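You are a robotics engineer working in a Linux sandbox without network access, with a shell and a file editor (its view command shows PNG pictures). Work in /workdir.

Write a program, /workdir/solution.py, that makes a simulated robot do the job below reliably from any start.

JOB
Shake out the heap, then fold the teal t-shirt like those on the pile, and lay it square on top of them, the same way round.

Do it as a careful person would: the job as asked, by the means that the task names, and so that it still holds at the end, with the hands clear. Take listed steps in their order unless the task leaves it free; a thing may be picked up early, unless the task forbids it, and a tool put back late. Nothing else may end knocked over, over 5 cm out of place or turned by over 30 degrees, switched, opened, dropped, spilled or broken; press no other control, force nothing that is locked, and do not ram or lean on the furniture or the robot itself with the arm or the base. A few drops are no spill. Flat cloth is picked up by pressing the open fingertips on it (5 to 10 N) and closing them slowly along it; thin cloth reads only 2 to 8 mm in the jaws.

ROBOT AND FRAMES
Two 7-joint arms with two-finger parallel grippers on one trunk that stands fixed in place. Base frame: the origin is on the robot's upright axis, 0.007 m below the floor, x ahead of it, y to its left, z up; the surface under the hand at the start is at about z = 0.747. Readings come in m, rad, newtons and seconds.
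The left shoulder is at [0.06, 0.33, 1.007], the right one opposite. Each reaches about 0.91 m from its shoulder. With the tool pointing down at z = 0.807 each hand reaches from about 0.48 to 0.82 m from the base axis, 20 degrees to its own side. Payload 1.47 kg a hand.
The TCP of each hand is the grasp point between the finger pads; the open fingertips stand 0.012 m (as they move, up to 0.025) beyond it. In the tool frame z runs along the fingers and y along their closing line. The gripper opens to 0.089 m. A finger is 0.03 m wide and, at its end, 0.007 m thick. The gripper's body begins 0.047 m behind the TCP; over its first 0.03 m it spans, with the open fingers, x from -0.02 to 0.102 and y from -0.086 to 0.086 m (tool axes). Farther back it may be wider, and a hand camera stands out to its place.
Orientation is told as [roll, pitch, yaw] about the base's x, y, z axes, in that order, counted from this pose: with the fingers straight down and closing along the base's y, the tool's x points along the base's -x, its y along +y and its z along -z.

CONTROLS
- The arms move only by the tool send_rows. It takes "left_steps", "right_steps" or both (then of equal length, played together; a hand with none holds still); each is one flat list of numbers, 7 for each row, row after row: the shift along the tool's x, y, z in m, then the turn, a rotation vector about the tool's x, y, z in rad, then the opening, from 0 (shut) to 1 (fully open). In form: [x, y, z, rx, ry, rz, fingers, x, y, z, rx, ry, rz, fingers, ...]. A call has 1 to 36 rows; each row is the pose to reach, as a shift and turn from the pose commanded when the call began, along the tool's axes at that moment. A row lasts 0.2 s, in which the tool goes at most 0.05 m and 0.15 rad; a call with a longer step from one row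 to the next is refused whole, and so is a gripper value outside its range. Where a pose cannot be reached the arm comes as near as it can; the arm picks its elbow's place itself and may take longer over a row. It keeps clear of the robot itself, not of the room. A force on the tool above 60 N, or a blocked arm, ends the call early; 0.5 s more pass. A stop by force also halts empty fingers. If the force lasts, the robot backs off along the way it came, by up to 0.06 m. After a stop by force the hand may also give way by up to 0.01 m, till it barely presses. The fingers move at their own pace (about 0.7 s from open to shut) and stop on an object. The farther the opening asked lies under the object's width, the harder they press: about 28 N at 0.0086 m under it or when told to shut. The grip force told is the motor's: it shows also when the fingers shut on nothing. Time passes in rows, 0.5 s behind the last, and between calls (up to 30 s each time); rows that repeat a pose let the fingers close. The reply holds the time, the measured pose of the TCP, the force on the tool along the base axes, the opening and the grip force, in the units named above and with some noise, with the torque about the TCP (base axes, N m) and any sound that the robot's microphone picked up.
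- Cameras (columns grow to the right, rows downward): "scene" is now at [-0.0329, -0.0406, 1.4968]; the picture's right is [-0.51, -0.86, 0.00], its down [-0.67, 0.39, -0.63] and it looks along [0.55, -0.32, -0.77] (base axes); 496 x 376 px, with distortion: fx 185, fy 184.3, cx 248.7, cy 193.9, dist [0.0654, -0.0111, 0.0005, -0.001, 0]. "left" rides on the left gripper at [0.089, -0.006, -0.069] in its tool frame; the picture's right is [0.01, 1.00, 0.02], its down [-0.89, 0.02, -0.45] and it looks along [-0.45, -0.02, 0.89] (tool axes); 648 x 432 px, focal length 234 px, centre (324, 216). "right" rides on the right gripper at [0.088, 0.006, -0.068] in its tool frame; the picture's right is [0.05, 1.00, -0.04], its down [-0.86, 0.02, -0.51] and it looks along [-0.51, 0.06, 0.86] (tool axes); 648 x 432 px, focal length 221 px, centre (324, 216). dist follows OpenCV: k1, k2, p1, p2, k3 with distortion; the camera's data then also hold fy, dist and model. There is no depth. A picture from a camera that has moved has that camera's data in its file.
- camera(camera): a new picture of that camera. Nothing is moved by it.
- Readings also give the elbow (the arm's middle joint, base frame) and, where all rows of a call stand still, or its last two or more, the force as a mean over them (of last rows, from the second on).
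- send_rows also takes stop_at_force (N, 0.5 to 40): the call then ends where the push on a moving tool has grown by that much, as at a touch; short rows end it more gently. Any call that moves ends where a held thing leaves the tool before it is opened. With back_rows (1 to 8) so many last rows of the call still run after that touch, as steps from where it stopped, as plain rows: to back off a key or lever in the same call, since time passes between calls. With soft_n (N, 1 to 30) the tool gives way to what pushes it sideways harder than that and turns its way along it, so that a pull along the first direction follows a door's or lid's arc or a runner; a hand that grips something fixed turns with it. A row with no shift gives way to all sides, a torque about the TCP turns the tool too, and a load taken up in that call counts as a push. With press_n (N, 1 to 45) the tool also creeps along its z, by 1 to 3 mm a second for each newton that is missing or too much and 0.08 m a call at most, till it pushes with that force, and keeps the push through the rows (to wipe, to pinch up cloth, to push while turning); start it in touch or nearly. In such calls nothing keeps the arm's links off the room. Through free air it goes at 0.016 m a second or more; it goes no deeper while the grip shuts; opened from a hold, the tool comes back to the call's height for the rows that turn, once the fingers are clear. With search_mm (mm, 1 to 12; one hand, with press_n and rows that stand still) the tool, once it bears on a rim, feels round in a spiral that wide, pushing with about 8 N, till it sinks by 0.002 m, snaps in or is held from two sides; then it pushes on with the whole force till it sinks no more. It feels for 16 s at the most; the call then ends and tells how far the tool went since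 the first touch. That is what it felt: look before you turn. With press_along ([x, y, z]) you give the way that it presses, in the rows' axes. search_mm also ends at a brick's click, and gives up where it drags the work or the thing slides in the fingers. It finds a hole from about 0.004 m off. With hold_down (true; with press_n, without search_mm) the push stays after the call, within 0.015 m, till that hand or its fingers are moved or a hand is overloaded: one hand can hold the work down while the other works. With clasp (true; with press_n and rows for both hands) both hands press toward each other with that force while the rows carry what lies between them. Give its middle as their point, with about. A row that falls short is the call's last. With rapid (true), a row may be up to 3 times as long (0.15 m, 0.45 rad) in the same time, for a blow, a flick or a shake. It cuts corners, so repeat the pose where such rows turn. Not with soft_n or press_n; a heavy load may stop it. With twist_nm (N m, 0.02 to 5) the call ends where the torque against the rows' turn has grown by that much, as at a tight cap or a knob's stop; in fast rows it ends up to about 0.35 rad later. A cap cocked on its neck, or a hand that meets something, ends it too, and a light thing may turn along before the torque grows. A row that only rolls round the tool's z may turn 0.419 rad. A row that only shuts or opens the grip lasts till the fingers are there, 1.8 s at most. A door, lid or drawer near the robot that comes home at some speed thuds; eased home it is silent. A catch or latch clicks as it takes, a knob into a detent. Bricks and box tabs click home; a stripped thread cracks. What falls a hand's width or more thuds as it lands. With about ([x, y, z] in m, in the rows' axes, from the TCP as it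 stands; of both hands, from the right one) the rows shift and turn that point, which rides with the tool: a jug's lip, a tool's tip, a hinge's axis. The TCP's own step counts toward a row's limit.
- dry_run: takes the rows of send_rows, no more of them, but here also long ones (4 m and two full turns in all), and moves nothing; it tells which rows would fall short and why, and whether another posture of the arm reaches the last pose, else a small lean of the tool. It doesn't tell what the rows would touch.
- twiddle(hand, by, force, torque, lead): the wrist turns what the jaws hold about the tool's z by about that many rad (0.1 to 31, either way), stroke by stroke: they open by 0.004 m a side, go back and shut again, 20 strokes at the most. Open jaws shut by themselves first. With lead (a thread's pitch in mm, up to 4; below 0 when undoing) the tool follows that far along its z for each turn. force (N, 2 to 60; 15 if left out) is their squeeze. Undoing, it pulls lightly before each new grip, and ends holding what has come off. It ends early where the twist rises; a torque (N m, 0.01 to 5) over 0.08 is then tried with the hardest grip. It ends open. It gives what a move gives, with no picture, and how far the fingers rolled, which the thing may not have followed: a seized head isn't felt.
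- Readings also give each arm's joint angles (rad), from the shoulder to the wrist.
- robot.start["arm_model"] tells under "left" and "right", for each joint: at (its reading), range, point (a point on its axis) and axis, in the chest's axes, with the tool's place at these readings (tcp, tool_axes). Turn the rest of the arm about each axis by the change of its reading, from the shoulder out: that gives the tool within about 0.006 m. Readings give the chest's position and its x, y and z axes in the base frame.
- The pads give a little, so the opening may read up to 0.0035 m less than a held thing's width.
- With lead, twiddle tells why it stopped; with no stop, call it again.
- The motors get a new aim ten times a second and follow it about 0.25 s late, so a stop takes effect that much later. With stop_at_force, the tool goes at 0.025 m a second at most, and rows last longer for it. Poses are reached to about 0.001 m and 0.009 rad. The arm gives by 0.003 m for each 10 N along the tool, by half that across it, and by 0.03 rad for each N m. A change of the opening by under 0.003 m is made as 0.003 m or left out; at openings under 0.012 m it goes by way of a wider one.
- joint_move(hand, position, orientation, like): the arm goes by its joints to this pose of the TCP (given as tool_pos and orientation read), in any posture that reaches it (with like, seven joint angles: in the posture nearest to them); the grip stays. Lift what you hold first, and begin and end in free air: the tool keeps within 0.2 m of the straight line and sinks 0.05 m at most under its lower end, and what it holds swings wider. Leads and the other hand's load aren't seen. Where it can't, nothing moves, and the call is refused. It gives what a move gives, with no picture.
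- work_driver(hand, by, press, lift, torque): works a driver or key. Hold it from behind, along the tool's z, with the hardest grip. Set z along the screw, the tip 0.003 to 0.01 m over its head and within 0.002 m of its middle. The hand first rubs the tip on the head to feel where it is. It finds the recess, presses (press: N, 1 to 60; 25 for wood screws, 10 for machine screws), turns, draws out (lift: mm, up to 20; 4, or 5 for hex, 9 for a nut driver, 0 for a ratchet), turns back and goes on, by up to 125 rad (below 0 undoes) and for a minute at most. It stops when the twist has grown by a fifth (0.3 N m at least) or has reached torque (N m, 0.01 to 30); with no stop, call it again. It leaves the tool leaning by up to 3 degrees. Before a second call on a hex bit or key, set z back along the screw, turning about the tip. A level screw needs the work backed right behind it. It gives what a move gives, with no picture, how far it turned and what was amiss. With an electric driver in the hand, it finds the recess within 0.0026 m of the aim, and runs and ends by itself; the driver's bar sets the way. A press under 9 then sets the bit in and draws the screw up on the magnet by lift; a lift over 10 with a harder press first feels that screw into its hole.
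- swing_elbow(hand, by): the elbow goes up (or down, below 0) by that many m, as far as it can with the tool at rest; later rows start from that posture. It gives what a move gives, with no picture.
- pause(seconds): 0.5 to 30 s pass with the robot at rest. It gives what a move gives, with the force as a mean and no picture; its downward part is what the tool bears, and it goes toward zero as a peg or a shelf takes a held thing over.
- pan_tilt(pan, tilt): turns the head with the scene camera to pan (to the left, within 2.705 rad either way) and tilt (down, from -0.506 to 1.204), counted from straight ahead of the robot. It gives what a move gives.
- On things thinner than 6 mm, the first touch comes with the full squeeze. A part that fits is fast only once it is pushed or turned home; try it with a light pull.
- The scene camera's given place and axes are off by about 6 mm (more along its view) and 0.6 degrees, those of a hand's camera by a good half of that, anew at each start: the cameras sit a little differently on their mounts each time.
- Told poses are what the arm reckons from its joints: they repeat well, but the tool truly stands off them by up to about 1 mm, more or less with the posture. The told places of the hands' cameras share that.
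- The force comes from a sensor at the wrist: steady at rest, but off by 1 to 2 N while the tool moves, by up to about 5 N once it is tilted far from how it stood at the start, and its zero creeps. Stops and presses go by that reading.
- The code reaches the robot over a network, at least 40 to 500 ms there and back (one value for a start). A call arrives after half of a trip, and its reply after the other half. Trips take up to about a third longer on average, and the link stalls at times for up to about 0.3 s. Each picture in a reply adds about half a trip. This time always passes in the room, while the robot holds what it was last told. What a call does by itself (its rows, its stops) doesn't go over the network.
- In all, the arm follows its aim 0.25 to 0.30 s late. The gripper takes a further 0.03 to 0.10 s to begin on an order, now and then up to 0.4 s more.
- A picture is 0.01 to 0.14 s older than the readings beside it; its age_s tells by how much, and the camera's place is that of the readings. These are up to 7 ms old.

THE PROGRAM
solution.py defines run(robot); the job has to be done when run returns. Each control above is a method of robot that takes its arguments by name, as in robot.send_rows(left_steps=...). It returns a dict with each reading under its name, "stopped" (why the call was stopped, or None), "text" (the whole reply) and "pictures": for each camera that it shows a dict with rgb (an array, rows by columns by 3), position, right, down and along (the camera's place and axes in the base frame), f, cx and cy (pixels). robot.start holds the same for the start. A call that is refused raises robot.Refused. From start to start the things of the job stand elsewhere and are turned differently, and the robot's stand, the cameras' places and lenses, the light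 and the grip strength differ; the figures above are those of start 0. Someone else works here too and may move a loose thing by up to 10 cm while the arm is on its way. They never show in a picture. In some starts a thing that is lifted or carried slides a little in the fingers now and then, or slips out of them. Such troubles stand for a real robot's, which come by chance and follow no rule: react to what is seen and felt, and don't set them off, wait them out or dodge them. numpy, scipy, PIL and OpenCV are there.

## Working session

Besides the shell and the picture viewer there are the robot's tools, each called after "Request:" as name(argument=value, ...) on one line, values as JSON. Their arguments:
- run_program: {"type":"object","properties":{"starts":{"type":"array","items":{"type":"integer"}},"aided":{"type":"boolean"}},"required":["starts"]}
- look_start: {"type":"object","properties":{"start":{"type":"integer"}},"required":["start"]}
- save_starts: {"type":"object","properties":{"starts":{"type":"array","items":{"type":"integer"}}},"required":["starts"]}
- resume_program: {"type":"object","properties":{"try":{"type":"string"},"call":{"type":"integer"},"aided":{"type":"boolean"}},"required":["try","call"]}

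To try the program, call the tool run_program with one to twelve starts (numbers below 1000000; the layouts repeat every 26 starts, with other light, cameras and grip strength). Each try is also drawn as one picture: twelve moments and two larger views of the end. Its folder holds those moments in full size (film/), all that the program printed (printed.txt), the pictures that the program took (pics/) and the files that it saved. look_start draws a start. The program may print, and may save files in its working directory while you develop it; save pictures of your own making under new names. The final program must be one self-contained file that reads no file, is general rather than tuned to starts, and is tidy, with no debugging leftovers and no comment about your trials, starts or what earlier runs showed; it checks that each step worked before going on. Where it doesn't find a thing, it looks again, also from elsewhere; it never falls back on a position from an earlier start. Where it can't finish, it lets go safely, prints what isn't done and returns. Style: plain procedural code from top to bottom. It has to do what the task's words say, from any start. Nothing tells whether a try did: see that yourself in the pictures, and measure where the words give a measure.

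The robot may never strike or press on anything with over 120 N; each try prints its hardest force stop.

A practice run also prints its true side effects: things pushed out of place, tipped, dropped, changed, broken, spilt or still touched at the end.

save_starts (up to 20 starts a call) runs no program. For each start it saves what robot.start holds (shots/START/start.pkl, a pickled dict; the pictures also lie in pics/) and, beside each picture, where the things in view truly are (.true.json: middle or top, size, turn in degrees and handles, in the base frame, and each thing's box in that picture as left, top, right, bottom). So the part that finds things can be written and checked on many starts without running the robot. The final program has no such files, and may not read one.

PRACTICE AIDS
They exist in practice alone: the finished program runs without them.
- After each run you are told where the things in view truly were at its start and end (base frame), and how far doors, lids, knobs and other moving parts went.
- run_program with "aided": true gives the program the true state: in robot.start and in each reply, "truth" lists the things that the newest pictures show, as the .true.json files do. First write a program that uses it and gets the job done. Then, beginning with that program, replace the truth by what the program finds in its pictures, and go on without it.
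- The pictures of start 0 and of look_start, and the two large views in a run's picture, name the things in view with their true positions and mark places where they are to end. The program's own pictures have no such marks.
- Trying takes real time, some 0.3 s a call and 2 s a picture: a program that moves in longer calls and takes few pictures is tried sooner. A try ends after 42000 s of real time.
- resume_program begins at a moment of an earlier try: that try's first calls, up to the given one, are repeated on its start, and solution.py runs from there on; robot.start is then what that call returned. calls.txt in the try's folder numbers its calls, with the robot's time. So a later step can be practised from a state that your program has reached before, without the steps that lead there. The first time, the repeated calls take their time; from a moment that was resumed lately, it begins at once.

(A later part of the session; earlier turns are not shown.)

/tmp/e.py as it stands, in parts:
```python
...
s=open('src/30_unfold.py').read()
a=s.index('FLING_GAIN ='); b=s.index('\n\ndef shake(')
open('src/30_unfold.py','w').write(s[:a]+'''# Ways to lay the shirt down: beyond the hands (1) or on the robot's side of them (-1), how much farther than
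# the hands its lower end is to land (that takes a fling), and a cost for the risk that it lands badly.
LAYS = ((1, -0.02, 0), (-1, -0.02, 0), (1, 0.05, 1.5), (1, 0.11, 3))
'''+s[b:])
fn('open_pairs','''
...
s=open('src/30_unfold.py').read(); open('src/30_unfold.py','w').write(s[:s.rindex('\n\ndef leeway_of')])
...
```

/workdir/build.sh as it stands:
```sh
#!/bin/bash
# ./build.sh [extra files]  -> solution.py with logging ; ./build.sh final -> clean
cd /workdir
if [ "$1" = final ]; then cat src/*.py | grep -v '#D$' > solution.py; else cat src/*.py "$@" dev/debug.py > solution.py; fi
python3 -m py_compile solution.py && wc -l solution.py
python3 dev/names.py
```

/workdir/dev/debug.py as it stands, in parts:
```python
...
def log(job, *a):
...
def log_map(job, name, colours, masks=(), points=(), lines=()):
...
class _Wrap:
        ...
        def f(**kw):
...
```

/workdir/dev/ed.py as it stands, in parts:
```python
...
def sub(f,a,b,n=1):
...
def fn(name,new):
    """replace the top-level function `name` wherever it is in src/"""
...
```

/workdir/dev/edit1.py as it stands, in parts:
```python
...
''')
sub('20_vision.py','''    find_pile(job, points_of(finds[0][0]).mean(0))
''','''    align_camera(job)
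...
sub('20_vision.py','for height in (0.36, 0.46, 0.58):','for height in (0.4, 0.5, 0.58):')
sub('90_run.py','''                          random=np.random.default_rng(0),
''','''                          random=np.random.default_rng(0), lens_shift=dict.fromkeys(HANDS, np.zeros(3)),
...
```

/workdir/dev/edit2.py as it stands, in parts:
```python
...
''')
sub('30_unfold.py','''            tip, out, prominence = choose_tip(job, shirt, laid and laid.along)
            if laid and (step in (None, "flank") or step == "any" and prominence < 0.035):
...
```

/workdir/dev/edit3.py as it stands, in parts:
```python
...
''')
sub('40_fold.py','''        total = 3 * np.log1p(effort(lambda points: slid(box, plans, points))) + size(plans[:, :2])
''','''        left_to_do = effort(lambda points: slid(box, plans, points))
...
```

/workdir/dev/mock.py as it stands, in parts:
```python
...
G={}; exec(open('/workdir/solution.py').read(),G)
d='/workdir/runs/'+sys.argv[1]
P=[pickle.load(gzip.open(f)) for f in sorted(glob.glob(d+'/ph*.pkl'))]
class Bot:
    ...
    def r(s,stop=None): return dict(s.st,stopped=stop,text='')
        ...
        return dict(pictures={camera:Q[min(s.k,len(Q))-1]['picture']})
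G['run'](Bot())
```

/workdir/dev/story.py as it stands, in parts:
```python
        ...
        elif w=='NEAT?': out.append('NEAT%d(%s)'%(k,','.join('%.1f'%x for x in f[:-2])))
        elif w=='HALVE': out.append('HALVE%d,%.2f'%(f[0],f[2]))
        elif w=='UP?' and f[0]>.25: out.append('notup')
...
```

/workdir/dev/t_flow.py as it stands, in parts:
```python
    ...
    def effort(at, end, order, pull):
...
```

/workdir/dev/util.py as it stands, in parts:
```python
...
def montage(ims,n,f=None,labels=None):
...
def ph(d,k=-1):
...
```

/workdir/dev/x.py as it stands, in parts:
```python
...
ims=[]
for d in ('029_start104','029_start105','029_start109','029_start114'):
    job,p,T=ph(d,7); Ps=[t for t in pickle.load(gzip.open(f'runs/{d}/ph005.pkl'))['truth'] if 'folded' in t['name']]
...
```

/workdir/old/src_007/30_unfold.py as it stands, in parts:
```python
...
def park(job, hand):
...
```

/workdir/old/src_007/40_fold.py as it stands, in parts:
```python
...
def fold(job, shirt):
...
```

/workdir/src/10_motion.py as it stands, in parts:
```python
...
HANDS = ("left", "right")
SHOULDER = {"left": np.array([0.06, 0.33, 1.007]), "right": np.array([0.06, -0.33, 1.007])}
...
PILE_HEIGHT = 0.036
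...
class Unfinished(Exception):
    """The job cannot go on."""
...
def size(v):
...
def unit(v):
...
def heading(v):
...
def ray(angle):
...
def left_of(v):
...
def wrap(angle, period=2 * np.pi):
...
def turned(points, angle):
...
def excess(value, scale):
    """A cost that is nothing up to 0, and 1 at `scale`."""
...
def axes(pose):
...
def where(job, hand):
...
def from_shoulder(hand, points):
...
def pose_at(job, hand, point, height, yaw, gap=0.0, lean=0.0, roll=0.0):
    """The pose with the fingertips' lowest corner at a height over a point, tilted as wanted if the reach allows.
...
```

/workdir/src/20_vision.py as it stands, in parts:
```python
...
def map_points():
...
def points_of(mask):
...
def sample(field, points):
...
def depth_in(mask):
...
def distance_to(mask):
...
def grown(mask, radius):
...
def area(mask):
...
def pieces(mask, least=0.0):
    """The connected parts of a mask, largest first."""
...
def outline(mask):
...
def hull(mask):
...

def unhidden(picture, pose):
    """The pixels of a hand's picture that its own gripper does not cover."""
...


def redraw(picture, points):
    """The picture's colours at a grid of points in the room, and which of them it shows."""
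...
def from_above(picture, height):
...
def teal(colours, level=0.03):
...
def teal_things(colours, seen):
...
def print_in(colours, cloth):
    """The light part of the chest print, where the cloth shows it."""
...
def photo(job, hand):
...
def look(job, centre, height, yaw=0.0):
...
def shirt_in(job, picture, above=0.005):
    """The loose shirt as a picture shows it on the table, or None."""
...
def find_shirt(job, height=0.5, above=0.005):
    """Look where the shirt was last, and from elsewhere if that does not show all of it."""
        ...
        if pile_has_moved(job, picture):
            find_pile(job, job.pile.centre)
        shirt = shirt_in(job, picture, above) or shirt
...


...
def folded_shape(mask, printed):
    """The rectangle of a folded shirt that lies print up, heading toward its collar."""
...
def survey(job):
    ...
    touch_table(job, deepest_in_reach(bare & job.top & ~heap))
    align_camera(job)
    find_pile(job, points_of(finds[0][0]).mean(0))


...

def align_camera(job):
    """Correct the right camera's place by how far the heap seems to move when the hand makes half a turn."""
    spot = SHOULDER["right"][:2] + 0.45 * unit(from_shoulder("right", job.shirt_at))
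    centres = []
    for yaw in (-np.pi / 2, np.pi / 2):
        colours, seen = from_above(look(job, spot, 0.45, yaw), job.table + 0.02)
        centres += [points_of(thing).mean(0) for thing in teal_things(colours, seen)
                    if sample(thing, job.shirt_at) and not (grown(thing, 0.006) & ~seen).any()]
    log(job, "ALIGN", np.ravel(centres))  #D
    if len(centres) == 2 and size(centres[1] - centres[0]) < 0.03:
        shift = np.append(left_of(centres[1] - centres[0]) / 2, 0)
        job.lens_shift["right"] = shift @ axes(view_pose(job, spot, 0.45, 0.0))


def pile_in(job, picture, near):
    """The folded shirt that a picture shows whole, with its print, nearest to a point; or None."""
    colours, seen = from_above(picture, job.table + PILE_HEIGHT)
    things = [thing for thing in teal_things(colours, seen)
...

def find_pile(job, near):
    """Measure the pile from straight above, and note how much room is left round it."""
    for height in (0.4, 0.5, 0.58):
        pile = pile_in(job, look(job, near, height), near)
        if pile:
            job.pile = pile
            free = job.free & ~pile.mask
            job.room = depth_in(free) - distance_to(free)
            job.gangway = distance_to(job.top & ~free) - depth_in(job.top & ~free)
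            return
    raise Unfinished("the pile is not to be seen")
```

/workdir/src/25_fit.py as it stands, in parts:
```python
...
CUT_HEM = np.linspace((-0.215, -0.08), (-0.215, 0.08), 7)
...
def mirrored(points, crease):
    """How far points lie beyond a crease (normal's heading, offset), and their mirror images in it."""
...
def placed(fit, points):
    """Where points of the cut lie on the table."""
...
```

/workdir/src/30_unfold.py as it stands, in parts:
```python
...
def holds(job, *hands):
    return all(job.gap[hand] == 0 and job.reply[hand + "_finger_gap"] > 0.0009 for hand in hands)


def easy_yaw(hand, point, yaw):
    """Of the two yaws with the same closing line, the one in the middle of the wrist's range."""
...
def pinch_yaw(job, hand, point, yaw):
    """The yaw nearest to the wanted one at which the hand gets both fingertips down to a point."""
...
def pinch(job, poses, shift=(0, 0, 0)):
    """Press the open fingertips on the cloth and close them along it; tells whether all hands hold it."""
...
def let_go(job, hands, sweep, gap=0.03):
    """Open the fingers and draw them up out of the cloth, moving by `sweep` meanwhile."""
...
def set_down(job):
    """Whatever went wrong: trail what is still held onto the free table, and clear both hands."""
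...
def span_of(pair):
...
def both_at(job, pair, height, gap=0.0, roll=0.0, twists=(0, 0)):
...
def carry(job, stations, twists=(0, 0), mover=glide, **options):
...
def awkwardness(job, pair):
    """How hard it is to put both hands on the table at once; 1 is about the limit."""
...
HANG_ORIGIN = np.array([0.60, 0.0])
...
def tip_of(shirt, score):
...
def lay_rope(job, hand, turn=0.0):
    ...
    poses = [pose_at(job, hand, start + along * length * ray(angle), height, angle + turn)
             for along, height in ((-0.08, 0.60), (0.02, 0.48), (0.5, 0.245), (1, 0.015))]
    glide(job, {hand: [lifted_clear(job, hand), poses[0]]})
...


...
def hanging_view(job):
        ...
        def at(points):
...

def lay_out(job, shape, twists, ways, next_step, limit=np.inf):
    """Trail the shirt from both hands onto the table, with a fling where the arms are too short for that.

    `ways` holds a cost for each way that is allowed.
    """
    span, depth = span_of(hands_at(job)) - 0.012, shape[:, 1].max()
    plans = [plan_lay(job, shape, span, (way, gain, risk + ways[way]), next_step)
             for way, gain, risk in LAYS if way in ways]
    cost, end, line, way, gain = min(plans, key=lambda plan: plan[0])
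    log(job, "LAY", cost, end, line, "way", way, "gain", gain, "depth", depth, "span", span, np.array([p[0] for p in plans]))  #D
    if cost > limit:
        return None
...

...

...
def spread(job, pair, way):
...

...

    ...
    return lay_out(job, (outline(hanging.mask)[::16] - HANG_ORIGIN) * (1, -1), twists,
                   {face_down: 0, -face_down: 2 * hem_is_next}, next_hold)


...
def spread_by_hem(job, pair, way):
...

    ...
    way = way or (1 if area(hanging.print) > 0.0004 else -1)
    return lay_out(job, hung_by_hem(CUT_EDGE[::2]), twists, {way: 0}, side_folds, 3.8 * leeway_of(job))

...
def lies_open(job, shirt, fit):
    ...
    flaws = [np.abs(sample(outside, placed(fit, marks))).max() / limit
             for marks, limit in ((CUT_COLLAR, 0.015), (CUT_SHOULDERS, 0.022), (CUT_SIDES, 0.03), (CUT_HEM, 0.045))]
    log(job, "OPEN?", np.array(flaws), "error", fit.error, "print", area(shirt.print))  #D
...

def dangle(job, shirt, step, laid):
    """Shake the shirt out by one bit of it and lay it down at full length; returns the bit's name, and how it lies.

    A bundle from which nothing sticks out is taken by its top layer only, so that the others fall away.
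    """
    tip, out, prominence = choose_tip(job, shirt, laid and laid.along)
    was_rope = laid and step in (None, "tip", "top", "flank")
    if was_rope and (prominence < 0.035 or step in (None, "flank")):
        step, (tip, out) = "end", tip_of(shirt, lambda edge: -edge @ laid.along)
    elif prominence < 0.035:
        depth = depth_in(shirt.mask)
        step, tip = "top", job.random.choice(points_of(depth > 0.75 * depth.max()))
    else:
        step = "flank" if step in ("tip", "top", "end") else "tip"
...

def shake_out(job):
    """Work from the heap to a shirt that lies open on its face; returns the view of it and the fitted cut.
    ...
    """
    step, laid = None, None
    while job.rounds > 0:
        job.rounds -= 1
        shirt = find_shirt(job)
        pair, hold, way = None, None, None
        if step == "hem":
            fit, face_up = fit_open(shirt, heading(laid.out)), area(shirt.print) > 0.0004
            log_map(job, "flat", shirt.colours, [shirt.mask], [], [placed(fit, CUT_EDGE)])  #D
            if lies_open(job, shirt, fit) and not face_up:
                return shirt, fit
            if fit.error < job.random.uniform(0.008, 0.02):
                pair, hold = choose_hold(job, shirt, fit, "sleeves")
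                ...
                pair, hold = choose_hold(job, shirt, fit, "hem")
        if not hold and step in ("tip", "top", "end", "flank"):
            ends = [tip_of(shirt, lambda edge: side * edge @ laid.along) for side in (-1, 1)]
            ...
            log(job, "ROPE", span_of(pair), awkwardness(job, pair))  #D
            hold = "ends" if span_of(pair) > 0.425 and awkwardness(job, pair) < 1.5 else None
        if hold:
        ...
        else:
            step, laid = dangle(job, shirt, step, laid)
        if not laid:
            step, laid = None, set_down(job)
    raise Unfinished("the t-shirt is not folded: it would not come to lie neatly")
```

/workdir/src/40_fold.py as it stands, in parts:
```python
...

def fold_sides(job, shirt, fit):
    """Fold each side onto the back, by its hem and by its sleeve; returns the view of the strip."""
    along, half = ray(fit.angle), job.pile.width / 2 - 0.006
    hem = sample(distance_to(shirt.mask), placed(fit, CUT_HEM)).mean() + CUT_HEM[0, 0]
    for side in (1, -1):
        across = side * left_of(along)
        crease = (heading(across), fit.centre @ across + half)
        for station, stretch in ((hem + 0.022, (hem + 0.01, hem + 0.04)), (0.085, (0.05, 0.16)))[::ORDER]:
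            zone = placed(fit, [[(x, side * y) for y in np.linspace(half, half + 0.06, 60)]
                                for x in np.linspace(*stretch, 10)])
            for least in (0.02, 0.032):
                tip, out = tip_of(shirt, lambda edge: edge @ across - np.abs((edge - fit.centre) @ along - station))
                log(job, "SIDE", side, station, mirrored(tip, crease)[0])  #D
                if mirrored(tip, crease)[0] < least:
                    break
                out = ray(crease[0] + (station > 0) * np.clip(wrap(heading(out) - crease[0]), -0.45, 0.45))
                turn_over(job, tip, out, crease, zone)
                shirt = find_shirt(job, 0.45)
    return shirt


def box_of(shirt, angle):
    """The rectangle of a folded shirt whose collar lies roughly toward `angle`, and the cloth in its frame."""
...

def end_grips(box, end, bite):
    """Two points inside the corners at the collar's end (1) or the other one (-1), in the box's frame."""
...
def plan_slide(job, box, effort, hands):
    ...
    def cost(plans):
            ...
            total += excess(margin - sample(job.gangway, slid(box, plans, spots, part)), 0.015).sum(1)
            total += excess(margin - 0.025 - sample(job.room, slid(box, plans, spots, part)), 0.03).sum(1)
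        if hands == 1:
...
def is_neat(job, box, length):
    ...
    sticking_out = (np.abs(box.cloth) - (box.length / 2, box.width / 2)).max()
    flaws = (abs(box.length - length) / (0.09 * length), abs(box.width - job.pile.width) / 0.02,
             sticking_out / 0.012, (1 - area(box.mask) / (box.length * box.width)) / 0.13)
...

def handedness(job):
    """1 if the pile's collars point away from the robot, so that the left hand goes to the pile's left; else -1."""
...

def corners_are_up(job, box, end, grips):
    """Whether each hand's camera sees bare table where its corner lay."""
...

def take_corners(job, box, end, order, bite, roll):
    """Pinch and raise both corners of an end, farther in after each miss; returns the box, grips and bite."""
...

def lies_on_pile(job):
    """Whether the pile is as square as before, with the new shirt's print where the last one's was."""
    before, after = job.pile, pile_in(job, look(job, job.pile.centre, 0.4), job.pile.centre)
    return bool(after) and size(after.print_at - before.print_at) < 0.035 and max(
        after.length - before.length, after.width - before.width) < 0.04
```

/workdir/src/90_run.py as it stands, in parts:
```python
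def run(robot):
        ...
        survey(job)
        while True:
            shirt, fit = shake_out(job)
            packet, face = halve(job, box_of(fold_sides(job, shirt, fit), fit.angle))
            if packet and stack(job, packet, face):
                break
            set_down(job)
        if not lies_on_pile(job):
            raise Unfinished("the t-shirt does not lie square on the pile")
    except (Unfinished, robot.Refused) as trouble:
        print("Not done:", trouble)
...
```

```bash
cd /workdir && cat > dev/edit4.py <<'E'
from ed import *
# ---- vision
fn('align_camera','''
def align_camera(job):
    """Correct the right camera's place on its hand, so that it sees the pile's print at one spot from everywhere."""
    spot = SHOULDER["right"][:2] + 0.45 * unit(from_shoulder("right", job.pile.centre))
    effects, seen_at = [], []
    for centre, yaw in ((job.middle, 0.0), (spot, -1.1), (spot, 1.5)):
        picture = look(job, centre, 0.45, yaw)
        pile = pile_in(job, picture, job.pile.centre)
        if pile:
            slope = (pile.print_at - picture["position"][:2]) / (picture["position"][2] - job.table - PILE_HEIGHT)
            effects.extend(np.hstack([np.eye(2), -np.column_stack([np.eye(2), slope]) @ axes(where(job, "right"))]))
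            seen_at.extend(pile.print_at)
    if len(seen_at) == 6:
        shift = np.linalg.lstsq(effects, seen_at, rcond=None)[0][2:]
        log(job, "ALIGN", shift, np.array(seen_at))  #D
        job.lens_shift["right"] = shift * (size(shift) < 0.025)
''')
fn('pile_in','''
def pile_in(job, picture, near, height=PILE_HEIGHT):
    """The folded shirt that a picture shows whole, with its print, close to a point; or None."""
    colours, seen = from_above(picture, job.table + height)
    for mask in sorted(teal_things(colours, seen), key=lambda thing: size(points_of(thing).mean(0) - near))[:1]:
        if area(print_in(colours, mask)) > 0.001 and not (grown(mask, 0.006) & ~seen).any():
            pile = folded_shape(mask, print_in(colours, mask))
            log_map(job, "pile", colours, [mask, job.free], [pile.centre, pile.centre + 0.1 * ray(pile.angle)])  #D
            log(job, "PILE", pile.centre, pile.angle, pile.length, pile.width, "print", pile.print_at)  #D
            if size(pile.centre - near) < 0.14 and pile.length * pile.width < 0.058:
                return pile
    return None
''')
fn('find_pile','''
def find_pile(job, near):
    """Measure the pile from straight above and note how much room is left round it; tells whether it was seen."""
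    for height in (0.4, 0.5, 0.58):
        pile = pile_in(job, look(job, near, height), near)
        if pile:
            job.pile = pile
            free = job.free & ~pile.mask
            job.room = depth_in(free) - distance_to(free)
            job.gangway = distance_to(job.top & ~free) - depth_in(job.top & ~free)
            return True
    return False
''')
sub('20_vision.py','''    align_camera(job)
    find_pile(job, points_of(finds[0][0]).mean(0))
''','''    if not find_pile(job, points_of(finds[0][0]).mean(0)):
        raise Unfinished("the pile cannot be measured")
    align_camera(job)
    find_pile(job, job.pile.centre)
''')
# ---- unfolding
sub('30_unfold.py','> 0.0009 for','> 0.00015 for')
sub('30_unfold.py','''((-0.08, 0.60), (0.02, 0.48), (0.5, 0.245), (1, 0.015))]''','''((0.3, 0.60), (-0.06, 0.57), (0.02, 0.48), (0.5, 0.245), (1, 0.015))]''')
sub('30_unfold.py','''def lay_out(job, shape, twists, ways, next_step, limit=np.inf):''','''def lay_out(job, shape, twists, face_down, stake, next_step, strict=False):''')
sub('30_unfold.py','''    `ways` holds a cost for each way that is allowed.
''','''    It goes the way that is `face_down` unless the other costs less by `stake`: then that way, or if `strict` none.
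''')
sub('30_unfold.py','''(way, gain, risk + ways[way]), next_step)
             for way, gain, risk in LAYS if way in ways]''','''(way, gain, risk + stake * (way != face_down)), next_step)
             for way, gain, risk in LAYS]''')
sub('30_unfold.py','if cost > limit:','if strict and way != face_down:')
sub('30_unfold.py','''{face_down: 0, -face_down: 2 * hem_is_next}, next_hold)''','''face_down, 2.5 * hem_is_next, next_hold)''')
sub('30_unfold.py','''twists, {way: 0}, side_folds, 3.8 * leeway_of(job))''','''twists, way, 2.5, side_folds, strict=job.rounds > 5)''')
sub('30_unfold.py','(CUT_HEM, 0.045)','(CUT_HEM, 0.038)')
fn('dangle','''
def dangle(job, shirt, step, laid):
    """Shake the shirt out by one bit of it and lay it down at full length; returns the bit's name, and how it lies."""
    tip, out, prominence = choose_tip(job, shirt, laid and laid.along)
    if laid and (step in (None, "flank") or step == "tip" and prominence < 0.035):
        step, (tip, out) = "end", tip_of(shirt, lambda edge: -edge @ laid.along)
    else:
        step = "flank" if step in ("tip", "end") else "tip"
    log(job, "SINGLE", step, tip, prominence)  #D
    yaw = pinch_yaw(job, "right", tip, easy_yaw("right", tip, heading(out)))
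    taken = pinch(job, {"right": pose_at(job, "right", tip - 0.018 * out, 0.008, yaw, 0.045)})
    return step, taken and lay_rope(job, "right", np.pi * (ray(yaw) @ out < 0))
''')
sub('30_unfold.py','def shake_out(job):','def shake_out(job, laid):')
sub('30_unfold.py','''    step, laid = None, None
    while job.rounds''','''    step, dangles = None, 0
    while job.rounds''')
sub('30_unfold.py','''if not hold and step in ("tip", "top", "end", "flank"):''','''if not hold and step in ("tip", "end", "flank"):''')
sub('30_unfold.py','''span_of(pair) > 0.425 and''','''span_of(pair) > (0.425 if dangles < 5 else 0.35) and''')
sub('30_unfold.py','''            step, laid = dangle(job, shirt, step, laid)
''','''            step, laid = dangle(job, shirt, step, laid)
        dangles = 0 if hold else dangles + 1
''')
# ---- folding
fn('fold_sides','''
def fold_sides(job, shirt, fit):
    """Fold each side onto the back, first near its hem and then by its sleeve; returns the view of the strip."""
    along, half = ray(fit.angle), job.pile.width / 2 - 0.004
    hem = sample(distance_to(shirt.mask), placed(fit, CUT_HEM)).mean() + CUT_HEM[0, 0]
    for side in (1, -1):
        across = side * left_of(along)
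        for station, slant in ((hem + HEM_STATION, 0), (0.08, SLANT)):
            normal = heading(across - slant * along)
            crease = (normal, placed(fit, (station, side * half)) @ ray(normal))
            zone = placed(fit, [[(station + x, side * y) for y in np.linspace(half, half + 0.06, 60)]
                                for x in np.linspace(-0.04, 0.04, 10)])
            for least in (0.02, 0.032):
                tip, out = tip_of(shirt, lambda edge: edge @ across - np.abs((edge - fit.centre) @ along - station))
                log(job, "SIDE", side, station, mirrored(tip, crease)[0])  #D
                if mirrored(tip, crease)[0] < least:
                    break
                out = ray(normal + (station > 0) * np.clip(wrap(heading(out) - normal), -0.45, 0.45))
                turn_over(job, tip, out, crease, zone)
                shirt = find_shirt(job, 0.45)
    return shirt
''')
sub('40_fold.py','''excess(margin - 0.025 - sample(job.room, slid(box, plans, spots, part)), 0.03)''','''excess(-0.005 - sample(job.room, slid(box, plans, spots, part)), 0.03)''')
sub('40_fold.py','(0.09 * length)','(0.08 * length)')
fn('end_grips','''
def end_of(cloth, end, lanes):
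    """How far the cloth, in a box's frame, reaches in each lane toward the collar (1) or away from it (-1)."""
    return np.array([np.max(end * cloth[np.abs(cloth[:, 1] - lane) < 0.004, 0], initial=0) for lane in lanes])


def collar_grips(box, bite):
    """Two points inside the corners beside the collar, in the box's frame."""
    along, across = box.cloth.T
    sides = np.percentile(across[np.abs(along - box.length / 2 + 0.045) < 0.015], (98, 2))
    edges = end_of(box.cloth, 1, sides + (-0.016, 0.016))
    lanes = sides.mean() + max(np.ptp(sides) / 2 - 0.016, 0.069) * np.array([1, -1])
    return np.column_stack([np.minimum(edges, edges.min() + 0.006) - bite, lanes])
''')
fn('handedness','')
fn('corners_are_up','''
def corners_are_up(job, box, grips):
    """Whether each hand's camera sees bare table where its corner lay."""
    for hand, (station, lane) in zip(HANDS, grips):
        patch = np.dstack(np.meshgrid(station + np.linspace(0, 0.025, 12), lane * np.linspace(0.6, 1.2, 12)))
        colours, seen = redraw(photo(job, hand), np.insert(on_table(box, patch), 2, job.table + 0.004, axis=-1))
        log(job, "UP?", hand, (teal(colours) & seen).mean(), seen.mean())  #D
        if (teal(colours) & seen).mean() > 0.25:
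            return False
    return True
''')
fn('take_corners','''
def take_corners(job, box, order, bite, roll):
    """Pinch and raise the corners beside the collar, farther in after each miss; returns the box, grips and bite."""
    for bite in bite + np.array([0, 0.008, 0.016]):
        out, gap = ray(box.angle), bite + 0.015
        grips = collar_grips(box, bite)[::order]
        taken = on_table(box, grips)
        if pinch(job, both_at(job, taken + out * gap / 2, 0.005, gap, -roll * order), -np.append(out, roll) * gap / 2):
            if carry(job, [(taken - 0.07 * out, 0.07)]) and corners_are_up(job, box, grips):
                return box, grips, bite
            carry(job, [(taken, 0.012)])
        let_go(job, HANDS, 0.035 * out)
        park(job, "left")
        box = find_box(job, box.angle)
    return None, None, None
''')
fn('halve','''
def halving_effort(job, at, order, pull):
    """How hard it is to take the collar's end of a strip, draw the strip on by `pull` and fold it in half."""
    taken, pulled, crease, landed = (at(corner_pair(station, order))
                                     for station in (0.18, 0.18 + pull, pull, pull - 0.185))
    tight = (excess(0.04 - sample(job.room, crease), 0.015) + excess(0.05 - sample(job.gangway, pulled), 0.02)
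             + excess(0.22 - size(from_shoulder("right", pulled)), 0.025)).sum(-1)
    return (stance_cost(job, taken) + excess(size(from_shoulder("left", pulled[..., 0, :])) - 0.83, 0.02)
            + awkwardness(job, landed) + tight + 3 * pull)


def arch(start, end, first, last):
    """Stations on the bow in which a fold is carried from one pair to another, between two angles of it."""
    radius = size(end - start).mean() / 2
    return [(start + (end - start) * (1 - np.cos(phase)) / 2, 0.013 + 0.92 * radius * np.sin(phase))
            for phase in np.linspace(first, last, 5)]


def halve(job, strip):
    """Fold the collar's end onto the hem with both hands; returns the packet's box, or None.

    The strip is first drawn along if the arms need that, and the hem is looked at from the top of the fold.
    """
    ways = [(order, pull) for order in (1, -1) for pull in (0, 0.03, 0.06, 0.09, 0.12)]
    strip = bring_to_hand(job, strip, lambda at: np.min([halving_effort(job, at, *way) for way in ways], axis=0))
    order, pull = min(ways, key=lambda way: halving_effort(job, lambda points: on_table(strip, points), *way))
    if not is_neat(job, strip, 2 * job.pile.length):
        return None
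    strip, grips, bite = take_corners(job, strip, order, 0.03, 0.07)
    if not strip:
        return None
    out, lanes = ray(strip.angle), np.linspace(-0.06, 0.06, 9)
    hem = np.median(end_of(strip.cloth, -1, lanes))
    middle = (bite - hem, np.median(strip.cloth[strip.cloth[:, 0] < 0.06 - hem, 1]))
    start, end = (on_table(strip, pair) + pull * out for pair in (grips, middle + (grips - grips.mean(0)) * (-1, 1)))
    draw = [(start + 0.01 * out, 0.06)] if pull else []
    raised = carry(job, draw + arch(start, end, 0.9, 1.6), step=0.035) and holds(job, *HANDS)
    view = raised and shirt_in(job, photo(job, "right"), 0.01)
    if not view:
        return None
    drawn = hem - np.median(end_of(turned(points_of(view.mask) - strip.centre, -strip.angle), -1, lanes))
    log(job, "HALVE", order, pull, drawn, start.ravel(), end.ravel())  #D
    log_map(job, "halve", view.colours, [view.mask, strip.mask], end)  #D
    start, end = np.array([start, end]) + np.clip(drawn - pull, -0.08, 0.05) * out
    if not (carry(job, arch(start, end, 2.0, np.pi), step=0.035) and holds(job, *HANDS)):
        return None
    brush_off(job, -out)
    job.shirt_at = end.mean(0) + 0.08 * out
    return find_box(job, heading(-out))
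''')
fn('stack','''
def hangs_together(job, hang):
    """Whether no layer has dropped out of the packet that hangs between the hands."""
    hanging = hanging_view(job)
    aside, above = (map_points() - HANG_ORIGIN).transpose(2, 0, 1)
    outside = (np.abs(aside) > job.pile.width / 2 + 0.06) | (above < -hang - 0.06)
    log(job, "TOGETHER?", hanging and area(hanging.mask & outside), hanging and area(hanging.mask), hanging and area(hanging.print))  #D
    hanging and log_map(job, "packet", hanging.colours, [hanging.mask, outside], [HANG_ORIGIN])  #D
    return holds(job, *HANDS) and not (hanging and area(hanging.mask & outside) > 0.002)


def stack(job, packet):
    """Lift the packet by the corners beside its collar and trail it onto the pile; tells whether it got there."""
    order = 1 if abs(wrap(job.pile.angle - 0.35)) < 1.6 else -1
    packet = bring_to_hand(job, packet, lambda at: stance_cost(job, at(corner_pair(0.09, order))))
    if not is_neat(job, packet, job.pile.length + 0.005):
        return False
    packet, grips, _ = take_corners(job, packet, order, BITE, 0.15)
    if not packet:
        return False
    out, hang = ray(packet.angle), packet.length / 2 + grips[:, 0].mean()
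    taken = on_table(packet, grips)

    def over_pile(back, height):
        return on_table(job.pile, grips + (0.007 - back, 0)), PILE_HEIGHT + height

    up = [(taken - 0.3 * hang * out, 0.7 * hang), (taken - 0.7 * hang * out, hang + 0.19)]
    down = [*turning_way(up[-1][0], *over_pile(hang + 0.04, hang + 0.07)),
            *(over_pile(back * hang, rise * hang) for back, rise in ((1.03, 1.03), (0.6, 0.72), (0.2, 0.35))),
            over_pile(0, 0.014)]
    if not (carry(job, up) and hangs_together(job, hang) and carry(job, down, step=0.03) and holds(job, *HANDS)):
        return False
    brush_off(job, ray(job.pile.angle))
    return True
''')
fn('lies_on_pile','''
def lies_on_pile(job):
    """Whether the pile is as square as before, and shows the new shirt's print in its middle near the fold."""
    before = job.pile
    after = pile_in(job, look(job, before.centre, 0.45), before.centre, 1.7 * PILE_HEIGHT)
    if not after:
        return False
    overhang = np.abs(turned(outline(after.mask) - before.centre, -before.angle)) - (before.length / 2, before.width / 2)
    print_off = turned(after.print_at - before.print_at, -before.angle) + (0.02, 0)
    log(job, "ONPILE?", overhang.max(0), print_off)  #D
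    return max(overhang.max() - 0.003, *np.abs(print_off)) < 0.025


def take_back(job):
    """Pinch the t-shirt on the pile, to begin again with it; tells whether the hand holds it."""
    spot = on_table(job.pile, (0.03, 0))
    yaw = easy_yaw("right", spot, job.pile.angle + np.pi / 2)
    return any(pinch(job, {"right": pose_at(job, "right", spot, PILE_HEIGHT + 0.03, yaw, gap)}) for gap in (0.04, 0.06))
''')
sub('90_run.py','''        while True:
            shirt, fit = shake_out(job)
            packet, face = halve(job, box_of(fold_sides(job, shirt, fit), fit.angle))
            if packet and stack(job, packet, face):
                break
            set_down(job)
        if not lies_on_pile(job):
            raise Unfinished("the t-shirt does not lie square on the pile")
''','''        laid = None
        while True:
            shirt, fit = shake_out(job, laid)
            packet = halve(job, box_of(fold_sides(job, shirt, fit), fit.angle))
            if packet and stack(job, packet):
                if lies_on_pile(job):
                    break
                if job.rounds < 6 or not take_back(job):
                    raise Unfinished("the t-shirt does not lie square on the pile")
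            laid = set_down(job)
''')
E
python3 dev/edit4.py && cat > dev/variant.py <<'E'
import os as _os
ROUNDS = 11
_S = int((_os.getcwd().split('start') + ['1'])[1])
HEM_STATION = (0.055, 0.085)[_S % 2]
SLANT = (0.08, 0.18)[_S // 2 % 2]
BITE = (0.034, 0.04)[_S % 3 == 0]
def leeway_of(job):
    return 1.0 if job.rounds > 3 else 1.6
_neat = is_neat
def is_neat(job, box, length):
    _neat(job, box, length)
    job.rounds = 0
    return True
_lies = lies_on_pile
def lies_on_pile(job):
    log(job, "RESULT", _lies(job))
    if _S % 2:
        log(job, "TAKEBACK", take_back(job))
        set_down(job)
        find_shirt(job)
    return True
E
./build.sh dev/variant.py; sed -n '/^def turning_way/,/^$/p' src/40_fold.py
```

```text
1486 solution.py
def turning_way(start, end, height):
    """Stations from one pair to another that keep the hands equally far apart."""
    return [(pair_at(start.mean(0) + part * (end - start).mean(0), line, span_of(start)), height)
            for part, line in zip(np.linspace(0, 1, 6), np.linspace(line_of(start), line_of(end), 6))]
```

```bash
cd /workdir && python3 - <<'E'
import sys; sys.path.insert(0,'dev')
from ed import *
sub('20_vision.py','''    effects, seen_at = [], []
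    for centre, yaw in ((job.middle, 0.0),''','''    aside = job.pile.centre + 0.3 * unit(job.middle - job.pile.centre)
    effects, seen_at = [], []
    for centre, yaw in ((aside, 0.0),''')
sub('/workdir/dev/story.py',"""out.append('HALVE%d,%.2f'%(f[0],f[2]))""","""out.append('HALVE%d(%.2f>%.3f)'%(k,f[1],f[2]))
        elif w=='TOGETHER?': out.append('tog%d(%s)'%(k,'%.0f'%(1e4*f[0]) if f else 'none'))
        elif w=='ONPILE?': out.append('ON%d(%s)'%(k,','.join('%.0f'%(1000*x) for x in f)))
        elif w in('RESULT','TAKEBACK'): out.append(w+r[0])""")
E
./build.sh dev/variant.py; cat > dev/mock2.py <<'E'
# smoke test of single steps on recorded pictures
import sys; sys.argv=['x','029_start109']
src_=open('/workdir/dev/mock.py').read().replace("G['run'](Bot())","")
exec(src_)
from types import SimpleNamespace
class B2(Bot):
    seq=[]
    def camera(s,camera):
        k=s.seq.pop(0); assert P[k-1]['hand']==camera,(k,camera); return dict(pictures={camera:P[k-1]['picture']})
sys.path.insert(0,'/workdir/dev'); from util import ph
def mk(k,seq):
    b=B2(); b.seq=list(seq); job=ph(sys.argv[1],k)[0]; job.robot=G['_Wrap'](b); job.reply=b.r(); job.yaw=dict(left=0,right=0); job.lens_shift=dict(left=np.zeros(3),right=np.zeros(3)); return job
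G['bring_to_hand']=lambda job,box,effort:(effort(lambda p:G['on_table'](box,p)),box)[1]
G['unhidden']=lambda p,pose:p['clear']
job=mk(31,[31,32,33,33,35,36,37,38,39])
T=ph(sys.argv[1],31)[2]; a=G['heading'](np.array(T['neck'])-T['centre'])
pk=G['halve'](job,G['find_box'](job,a)); print(G['stack'](job,pk)); print(G['_lies'](job),G['take_back'](job)); G['set_down'](job)
E
python3 dev/mock.py 029_start109; grep -v ' mv ' /tmp/mock/log.txt | cut -c1-150 | grep -E 'ALIGN|Error|Trace|LAY|SINGLE' | head; python3 dev/mock2.py;  cut -c1-170 /tmp/mock/log.txt | grep -v photo | sed -E 's/F\[[^]]*\]//g'
```

```text
1487 solution.py
Not done: the t-shirt is not folded: it would not come to lie neatly
[64 0/4] SINGLE end [ 0.454 -0.224] 0.006393800023943186
[73 0/4] SINGLE flank [ 0.732 -0.23 ] 0.004782790957406857
[85 0/5] SINGLE end [ 0.454 -0.224] 0.0019379889126867056
[94 0/6] SINGLE flank [ 0.774 -0.336] 0.018787600100040436
[106 0/7] SINGLE end [ 0.608 -0.302] 0.02118140086531639
[115 0/7] SINGLE flank [ 0.764 -0.31 ] 0.01639379933476448
[124 0/8] SINGLE end [ 0.554 -0.266] 0.014393800869584084
[133 0/9] SINGLE flank [ 0.746 -0.236] 0.02239999920129776
[142 0/9] SINGLE end [ 0.452 -0.206] 0.021193798631429672
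[151 0/9] SINGLE flank [ 0.586 -0.176] 0.021193798631429672
True
False True
[1 0/0]  mv r [ 0.473 -0.306  1.1    0.     0.36  -0.   ]  g89.0:0  !! None ['']
[2 0/0]  mv r [ 0.473 -0.306  1.1    0.     0.36  -0.   ]  g89.0:0 {'joint': 1} !! None ['']
[3 0/0] MOVED? False 0.002222989718785941
[3 0/0] NEAT? [0.395 0.748 0.372 1.087] 0.41289925141490763 0.192670256249071
[4 0/0]  mv l [ 0.342 -0.276  0.78  -1.464  0.103 -0.306]  g45.0:0 r [ 0.356 -0.408  0.779 -1.464  0.057  0.12 ]  g45.0:0  !! None ['']
[5 0/0]  mv l [ 0.365 -0.274  0.779 -1.464  0.103 -0.306]  g3.0:0 r [ 0.379 -0.407  0.777 -1.464  0.057  0.12 ]  g3.0:0 {'press_n': 7} !! 
[6 0/0]  mv l [ 0.436 -0.27   0.843 -1.464  0.034 -0.313]  g3.0:0 r [ 0.45  -0.402  0.842 -1.464 -0.012  0.113]  g3.0:0  !! None ['']
[7 0/0] UP? left 0.0 1.0
[8 0/1] UP? right 0.0 1.0
[9 0/1]  mv l [ 0.451 -0.261  0.94  -1.508  0.02  -0.315]  g3.0:0 r [ 0.459 -0.394  0.939 -1.508 -0.007  0.113]  g3.0:0  !! None ['']
[10 0/1] HALVE -1 0.09 0.016094801357654676 [ 0.276 -0.278  0.291 -0.415] [ 0.615 -0.241  0.618 -0.379]
[11 0/1]  mv l [ 0.68  -0.235  0.787 -1.551  0.41  -0.507]  g3.0:0 r [ 0.692 -0.372  0.785 -1.551 -0.002  0.113]  g3.0:0  !! None ['']
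[12 0/1]  mv l [ 0.75  -0.231  0.857 -1.551  0.876 -0.885]  g30.0:0 r [ 0.762 -0.367  0.855 -1.551 -0.002  0.113]  g30.0:0  !! None ['']
[13 0/1]  mv l [ 0.4    0.25   1.12  -0.231  0.    -0.   ]  g89.0:0  !! None ['']
[14 0/1]  mv r [ 0.547 -0.312  1.1   -0.     0.36  -0.   ]  g89.0:0  !! None ['']
[15 0/1]  mv r [ 0.547 -0.312  1.1    0.     0.36  -0.   ]  g89.0:0 {'joint': 1} !! None ['']
[16 0/1] MOVED? True 0.0015664197779098972
[16 0/1] NEAT? [0.524 0.435 0.31  0.708] 0.20904469879714493 0.18639083175545623
[17 0/1]  mv l [ 0.583 -0.191  0.783 -1.689 -0.205 -0.454]  g49.0:0 r [ 0.568 -0.326  0.781 -1.689 -0.136  0.13 ]  g49.0:0  !! None ['']
[18 0/1]  mv l [ 0.559 -0.188  0.779 -1.689 -0.205 -0.454]  g3.0:0 r [ 0.543 -0.323  0.778 -1.689 -0.136  0.13 ]  g3.0:0 {'press_n': 7} !!
[19 0/1]  mv l [ 0.486 -0.181  0.843 -1.689 -0.037 -0.313]  g3.0:0 r [ 0.47  -0.313  0.842 -1.689  0.013  0.113]  g3.0:0  !! None ['']
[20 0/1] UP? left 0.0 1.0
[21 0/1] UP? right 0.0 1.0
[22 0/1]  mv l [ 0.44  -0.175  1.13  -1.689 -0.037 -0.313]  g3.0:0 r [ 0.424 -0.307  1.128 -1.689  0.013  0.113]  g3.0:0  !! None ['']
[23 0/1] TOGETHER? None None None
[24 0/1]  mv l [ 0.483  0.097  0.823 -1.353  0.068 -0.308]  g3.0:0 r [ 0.511 -0.032  0.822 -1.353 -0.025  0.111]  g3.0:0  !! None ['']
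[25 0/1]  mv l [ 0.551  0.112  0.893 -1.353  0.068 -0.308]  g30.0:0 r [ 0.58  -0.018  0.892 -1.353 -0.025  0.111]  g30.0:0  !! None ['']
[26 0/1]  mv l [ 0.4    0.25   1.12  -0.231  0.     0.   ]  g89.0:0  !! None ['']
[27 0/1]  mv r [ 0.366  0.014  1.1   -0.     0.36  -0.   ]  g89.0:0  !! None ['']
[28 0/1]  mv r [ 0.366  0.014  1.1    0.     0.36  -0.   ]  g89.0:0 {'joint': 1} !! None ['']
[30 0/1]  mv r [0.46  0.021 0.837 1.777 0.    0.   ]  g40.0:0  !! None ['']
[31 0/1]  mv r [0.46  0.021 0.837 1.777 0.    0.   ]  g3.0:0 {'press_n': 7} !! None ['']
[32 0/1]  mv r [ 0.514 -0.303  1.371 -1.397  0.394  0.069]  g3.0:0  !! None ['']
[33 0/1]  mv r [ 0.514 -0.303  1.371 -1.397  0.394  0.069]  g3.0:0 {'rapid': True} !! None ['']
[34 0/1]  mv r [ 0.58  -0.625  0.786 -1.397  0.    -0.   ]  g3.0:0  !! None ['']
[35 0/1]  mv r [ 0.584 -0.645  0.856 -1.397  0.    -0.   ]  g30.0:0  !! None ['']
[36 0/1]  mv r [ 0.42  -0.5    1.15  -0.441  0.    -0.   ]  g89.0:0  !! None ['']
[37 0/1]  mv r [ 0.42  -0.5    1.15  -0.441  0.     0.   ]  g89.0:0 {'joint': 1} !! None ['']
```

```bash
cd /workdir && cat > dev/t_on.py <<'E'
from t_fit import *
ims=[]
for d in sys.argv[1:]:
    job,p,T=ph(d); before=job.pile
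    colours,seen=from_above(p,job.table+1.7*PILE_HEIGHT)
    after=pile_in(job,p,before.centre,1.7*PILE_HEIGHT)
    m=min(teal_things(colours,seen),key=lambda t:size(points_of(t).mean(0)-before.centre))
    if after:
        overhang = np.abs(turned(outline(after.mask) - before.centre, -before.angle)) - (before.length / 2, before.width / 2)
        print(d,overhang.max(0),turned(after.print_at - before.print_at, -before.angle)+(0.02,0))
    else: print(d,None)
    ims.append(draw(SimpleNamespace(colours=colours*(0.5+0.5*seen[...,None]),centre=before.centre),[outline(m)],half=100,sc=1.3))
montage(ims,5,'view/a.png')
E
python3 dev/t_on.py 029_start105 029_start109 029_start114 028_start87 028_start88
```

```text
029_start105 None
029_start109 None
029_start114 None
028_start87 [0.013 0.013] [0.022 0.026]
028_start88 None
```

View /workdir/view/a.png

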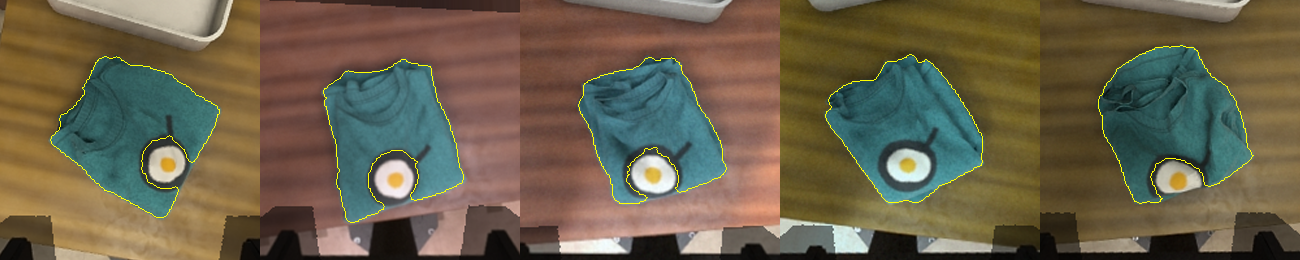

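```bash
cd /workdir && python3 - <<'E'
import sys; sys.path.insert(0,'dev')
from ed import *
sub('20_vision.py','''        if area(print_in(colours, mask)) > 0.001 and not (grown(mask, 0.006) & ~seen).any():
            pile = folded_shape(mask, print_in(colours, mask))
''','''        prints = pieces(print_in(colours, hull(mask)), 0.001)
        if prints and not (grown(mask, 0.006) & ~seen).any():
            pile = folded_shape(mask, prints[0])
''')
E
python3 dev/t_on.py 029_start105 029_start109 029_start114 028_start87 028_start88 029_start115 029_start104; ./build.sh dev/variant.py; python3 dev/mock2.py; python3 - <<'E'
import sys; sys.path.insert(0,'/workdir/dev')
from t_fit import *
for s in range(104,116):
    p=ph('029_start%d'%s,5)[1]; job=ph('029_start%d'%s,6)[0]; q=pile_in(job,p,job.pile.centre+0.03); print(s,(q.print_at-job.pile.print_at).round(4),end='; ')
E
df -h /workdir | tail -1
```

```text
029_start105 [0.017 0.017] [-0.013  0.   ]
029_start109 [0.024 0.009] [-0.013 -0.004]
029_start114 [0.007 0.005] [-0.002  0.012]
028_start87 [0.013 0.013] [0.021 0.026]
028_start88 [0.014 0.022] [-0.01   0.009]
029_start115 None
029_start104 None
1488 solution.py
True
True True
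104 [0. 0.]; 105 [ 0. -0.]; 106 [0. 0.]; 107 [-0. -0.]; 108 [0. 0.]; 109 [0. 0.]; 110 [0. 0.]; 111 [0. 0.]; 112 [0. 0.]; 113 [0. 0.]; 114 [0. 0.]; 115 [0. 0.]; /dev/vda        252G  3.5G   78G   5% /
```

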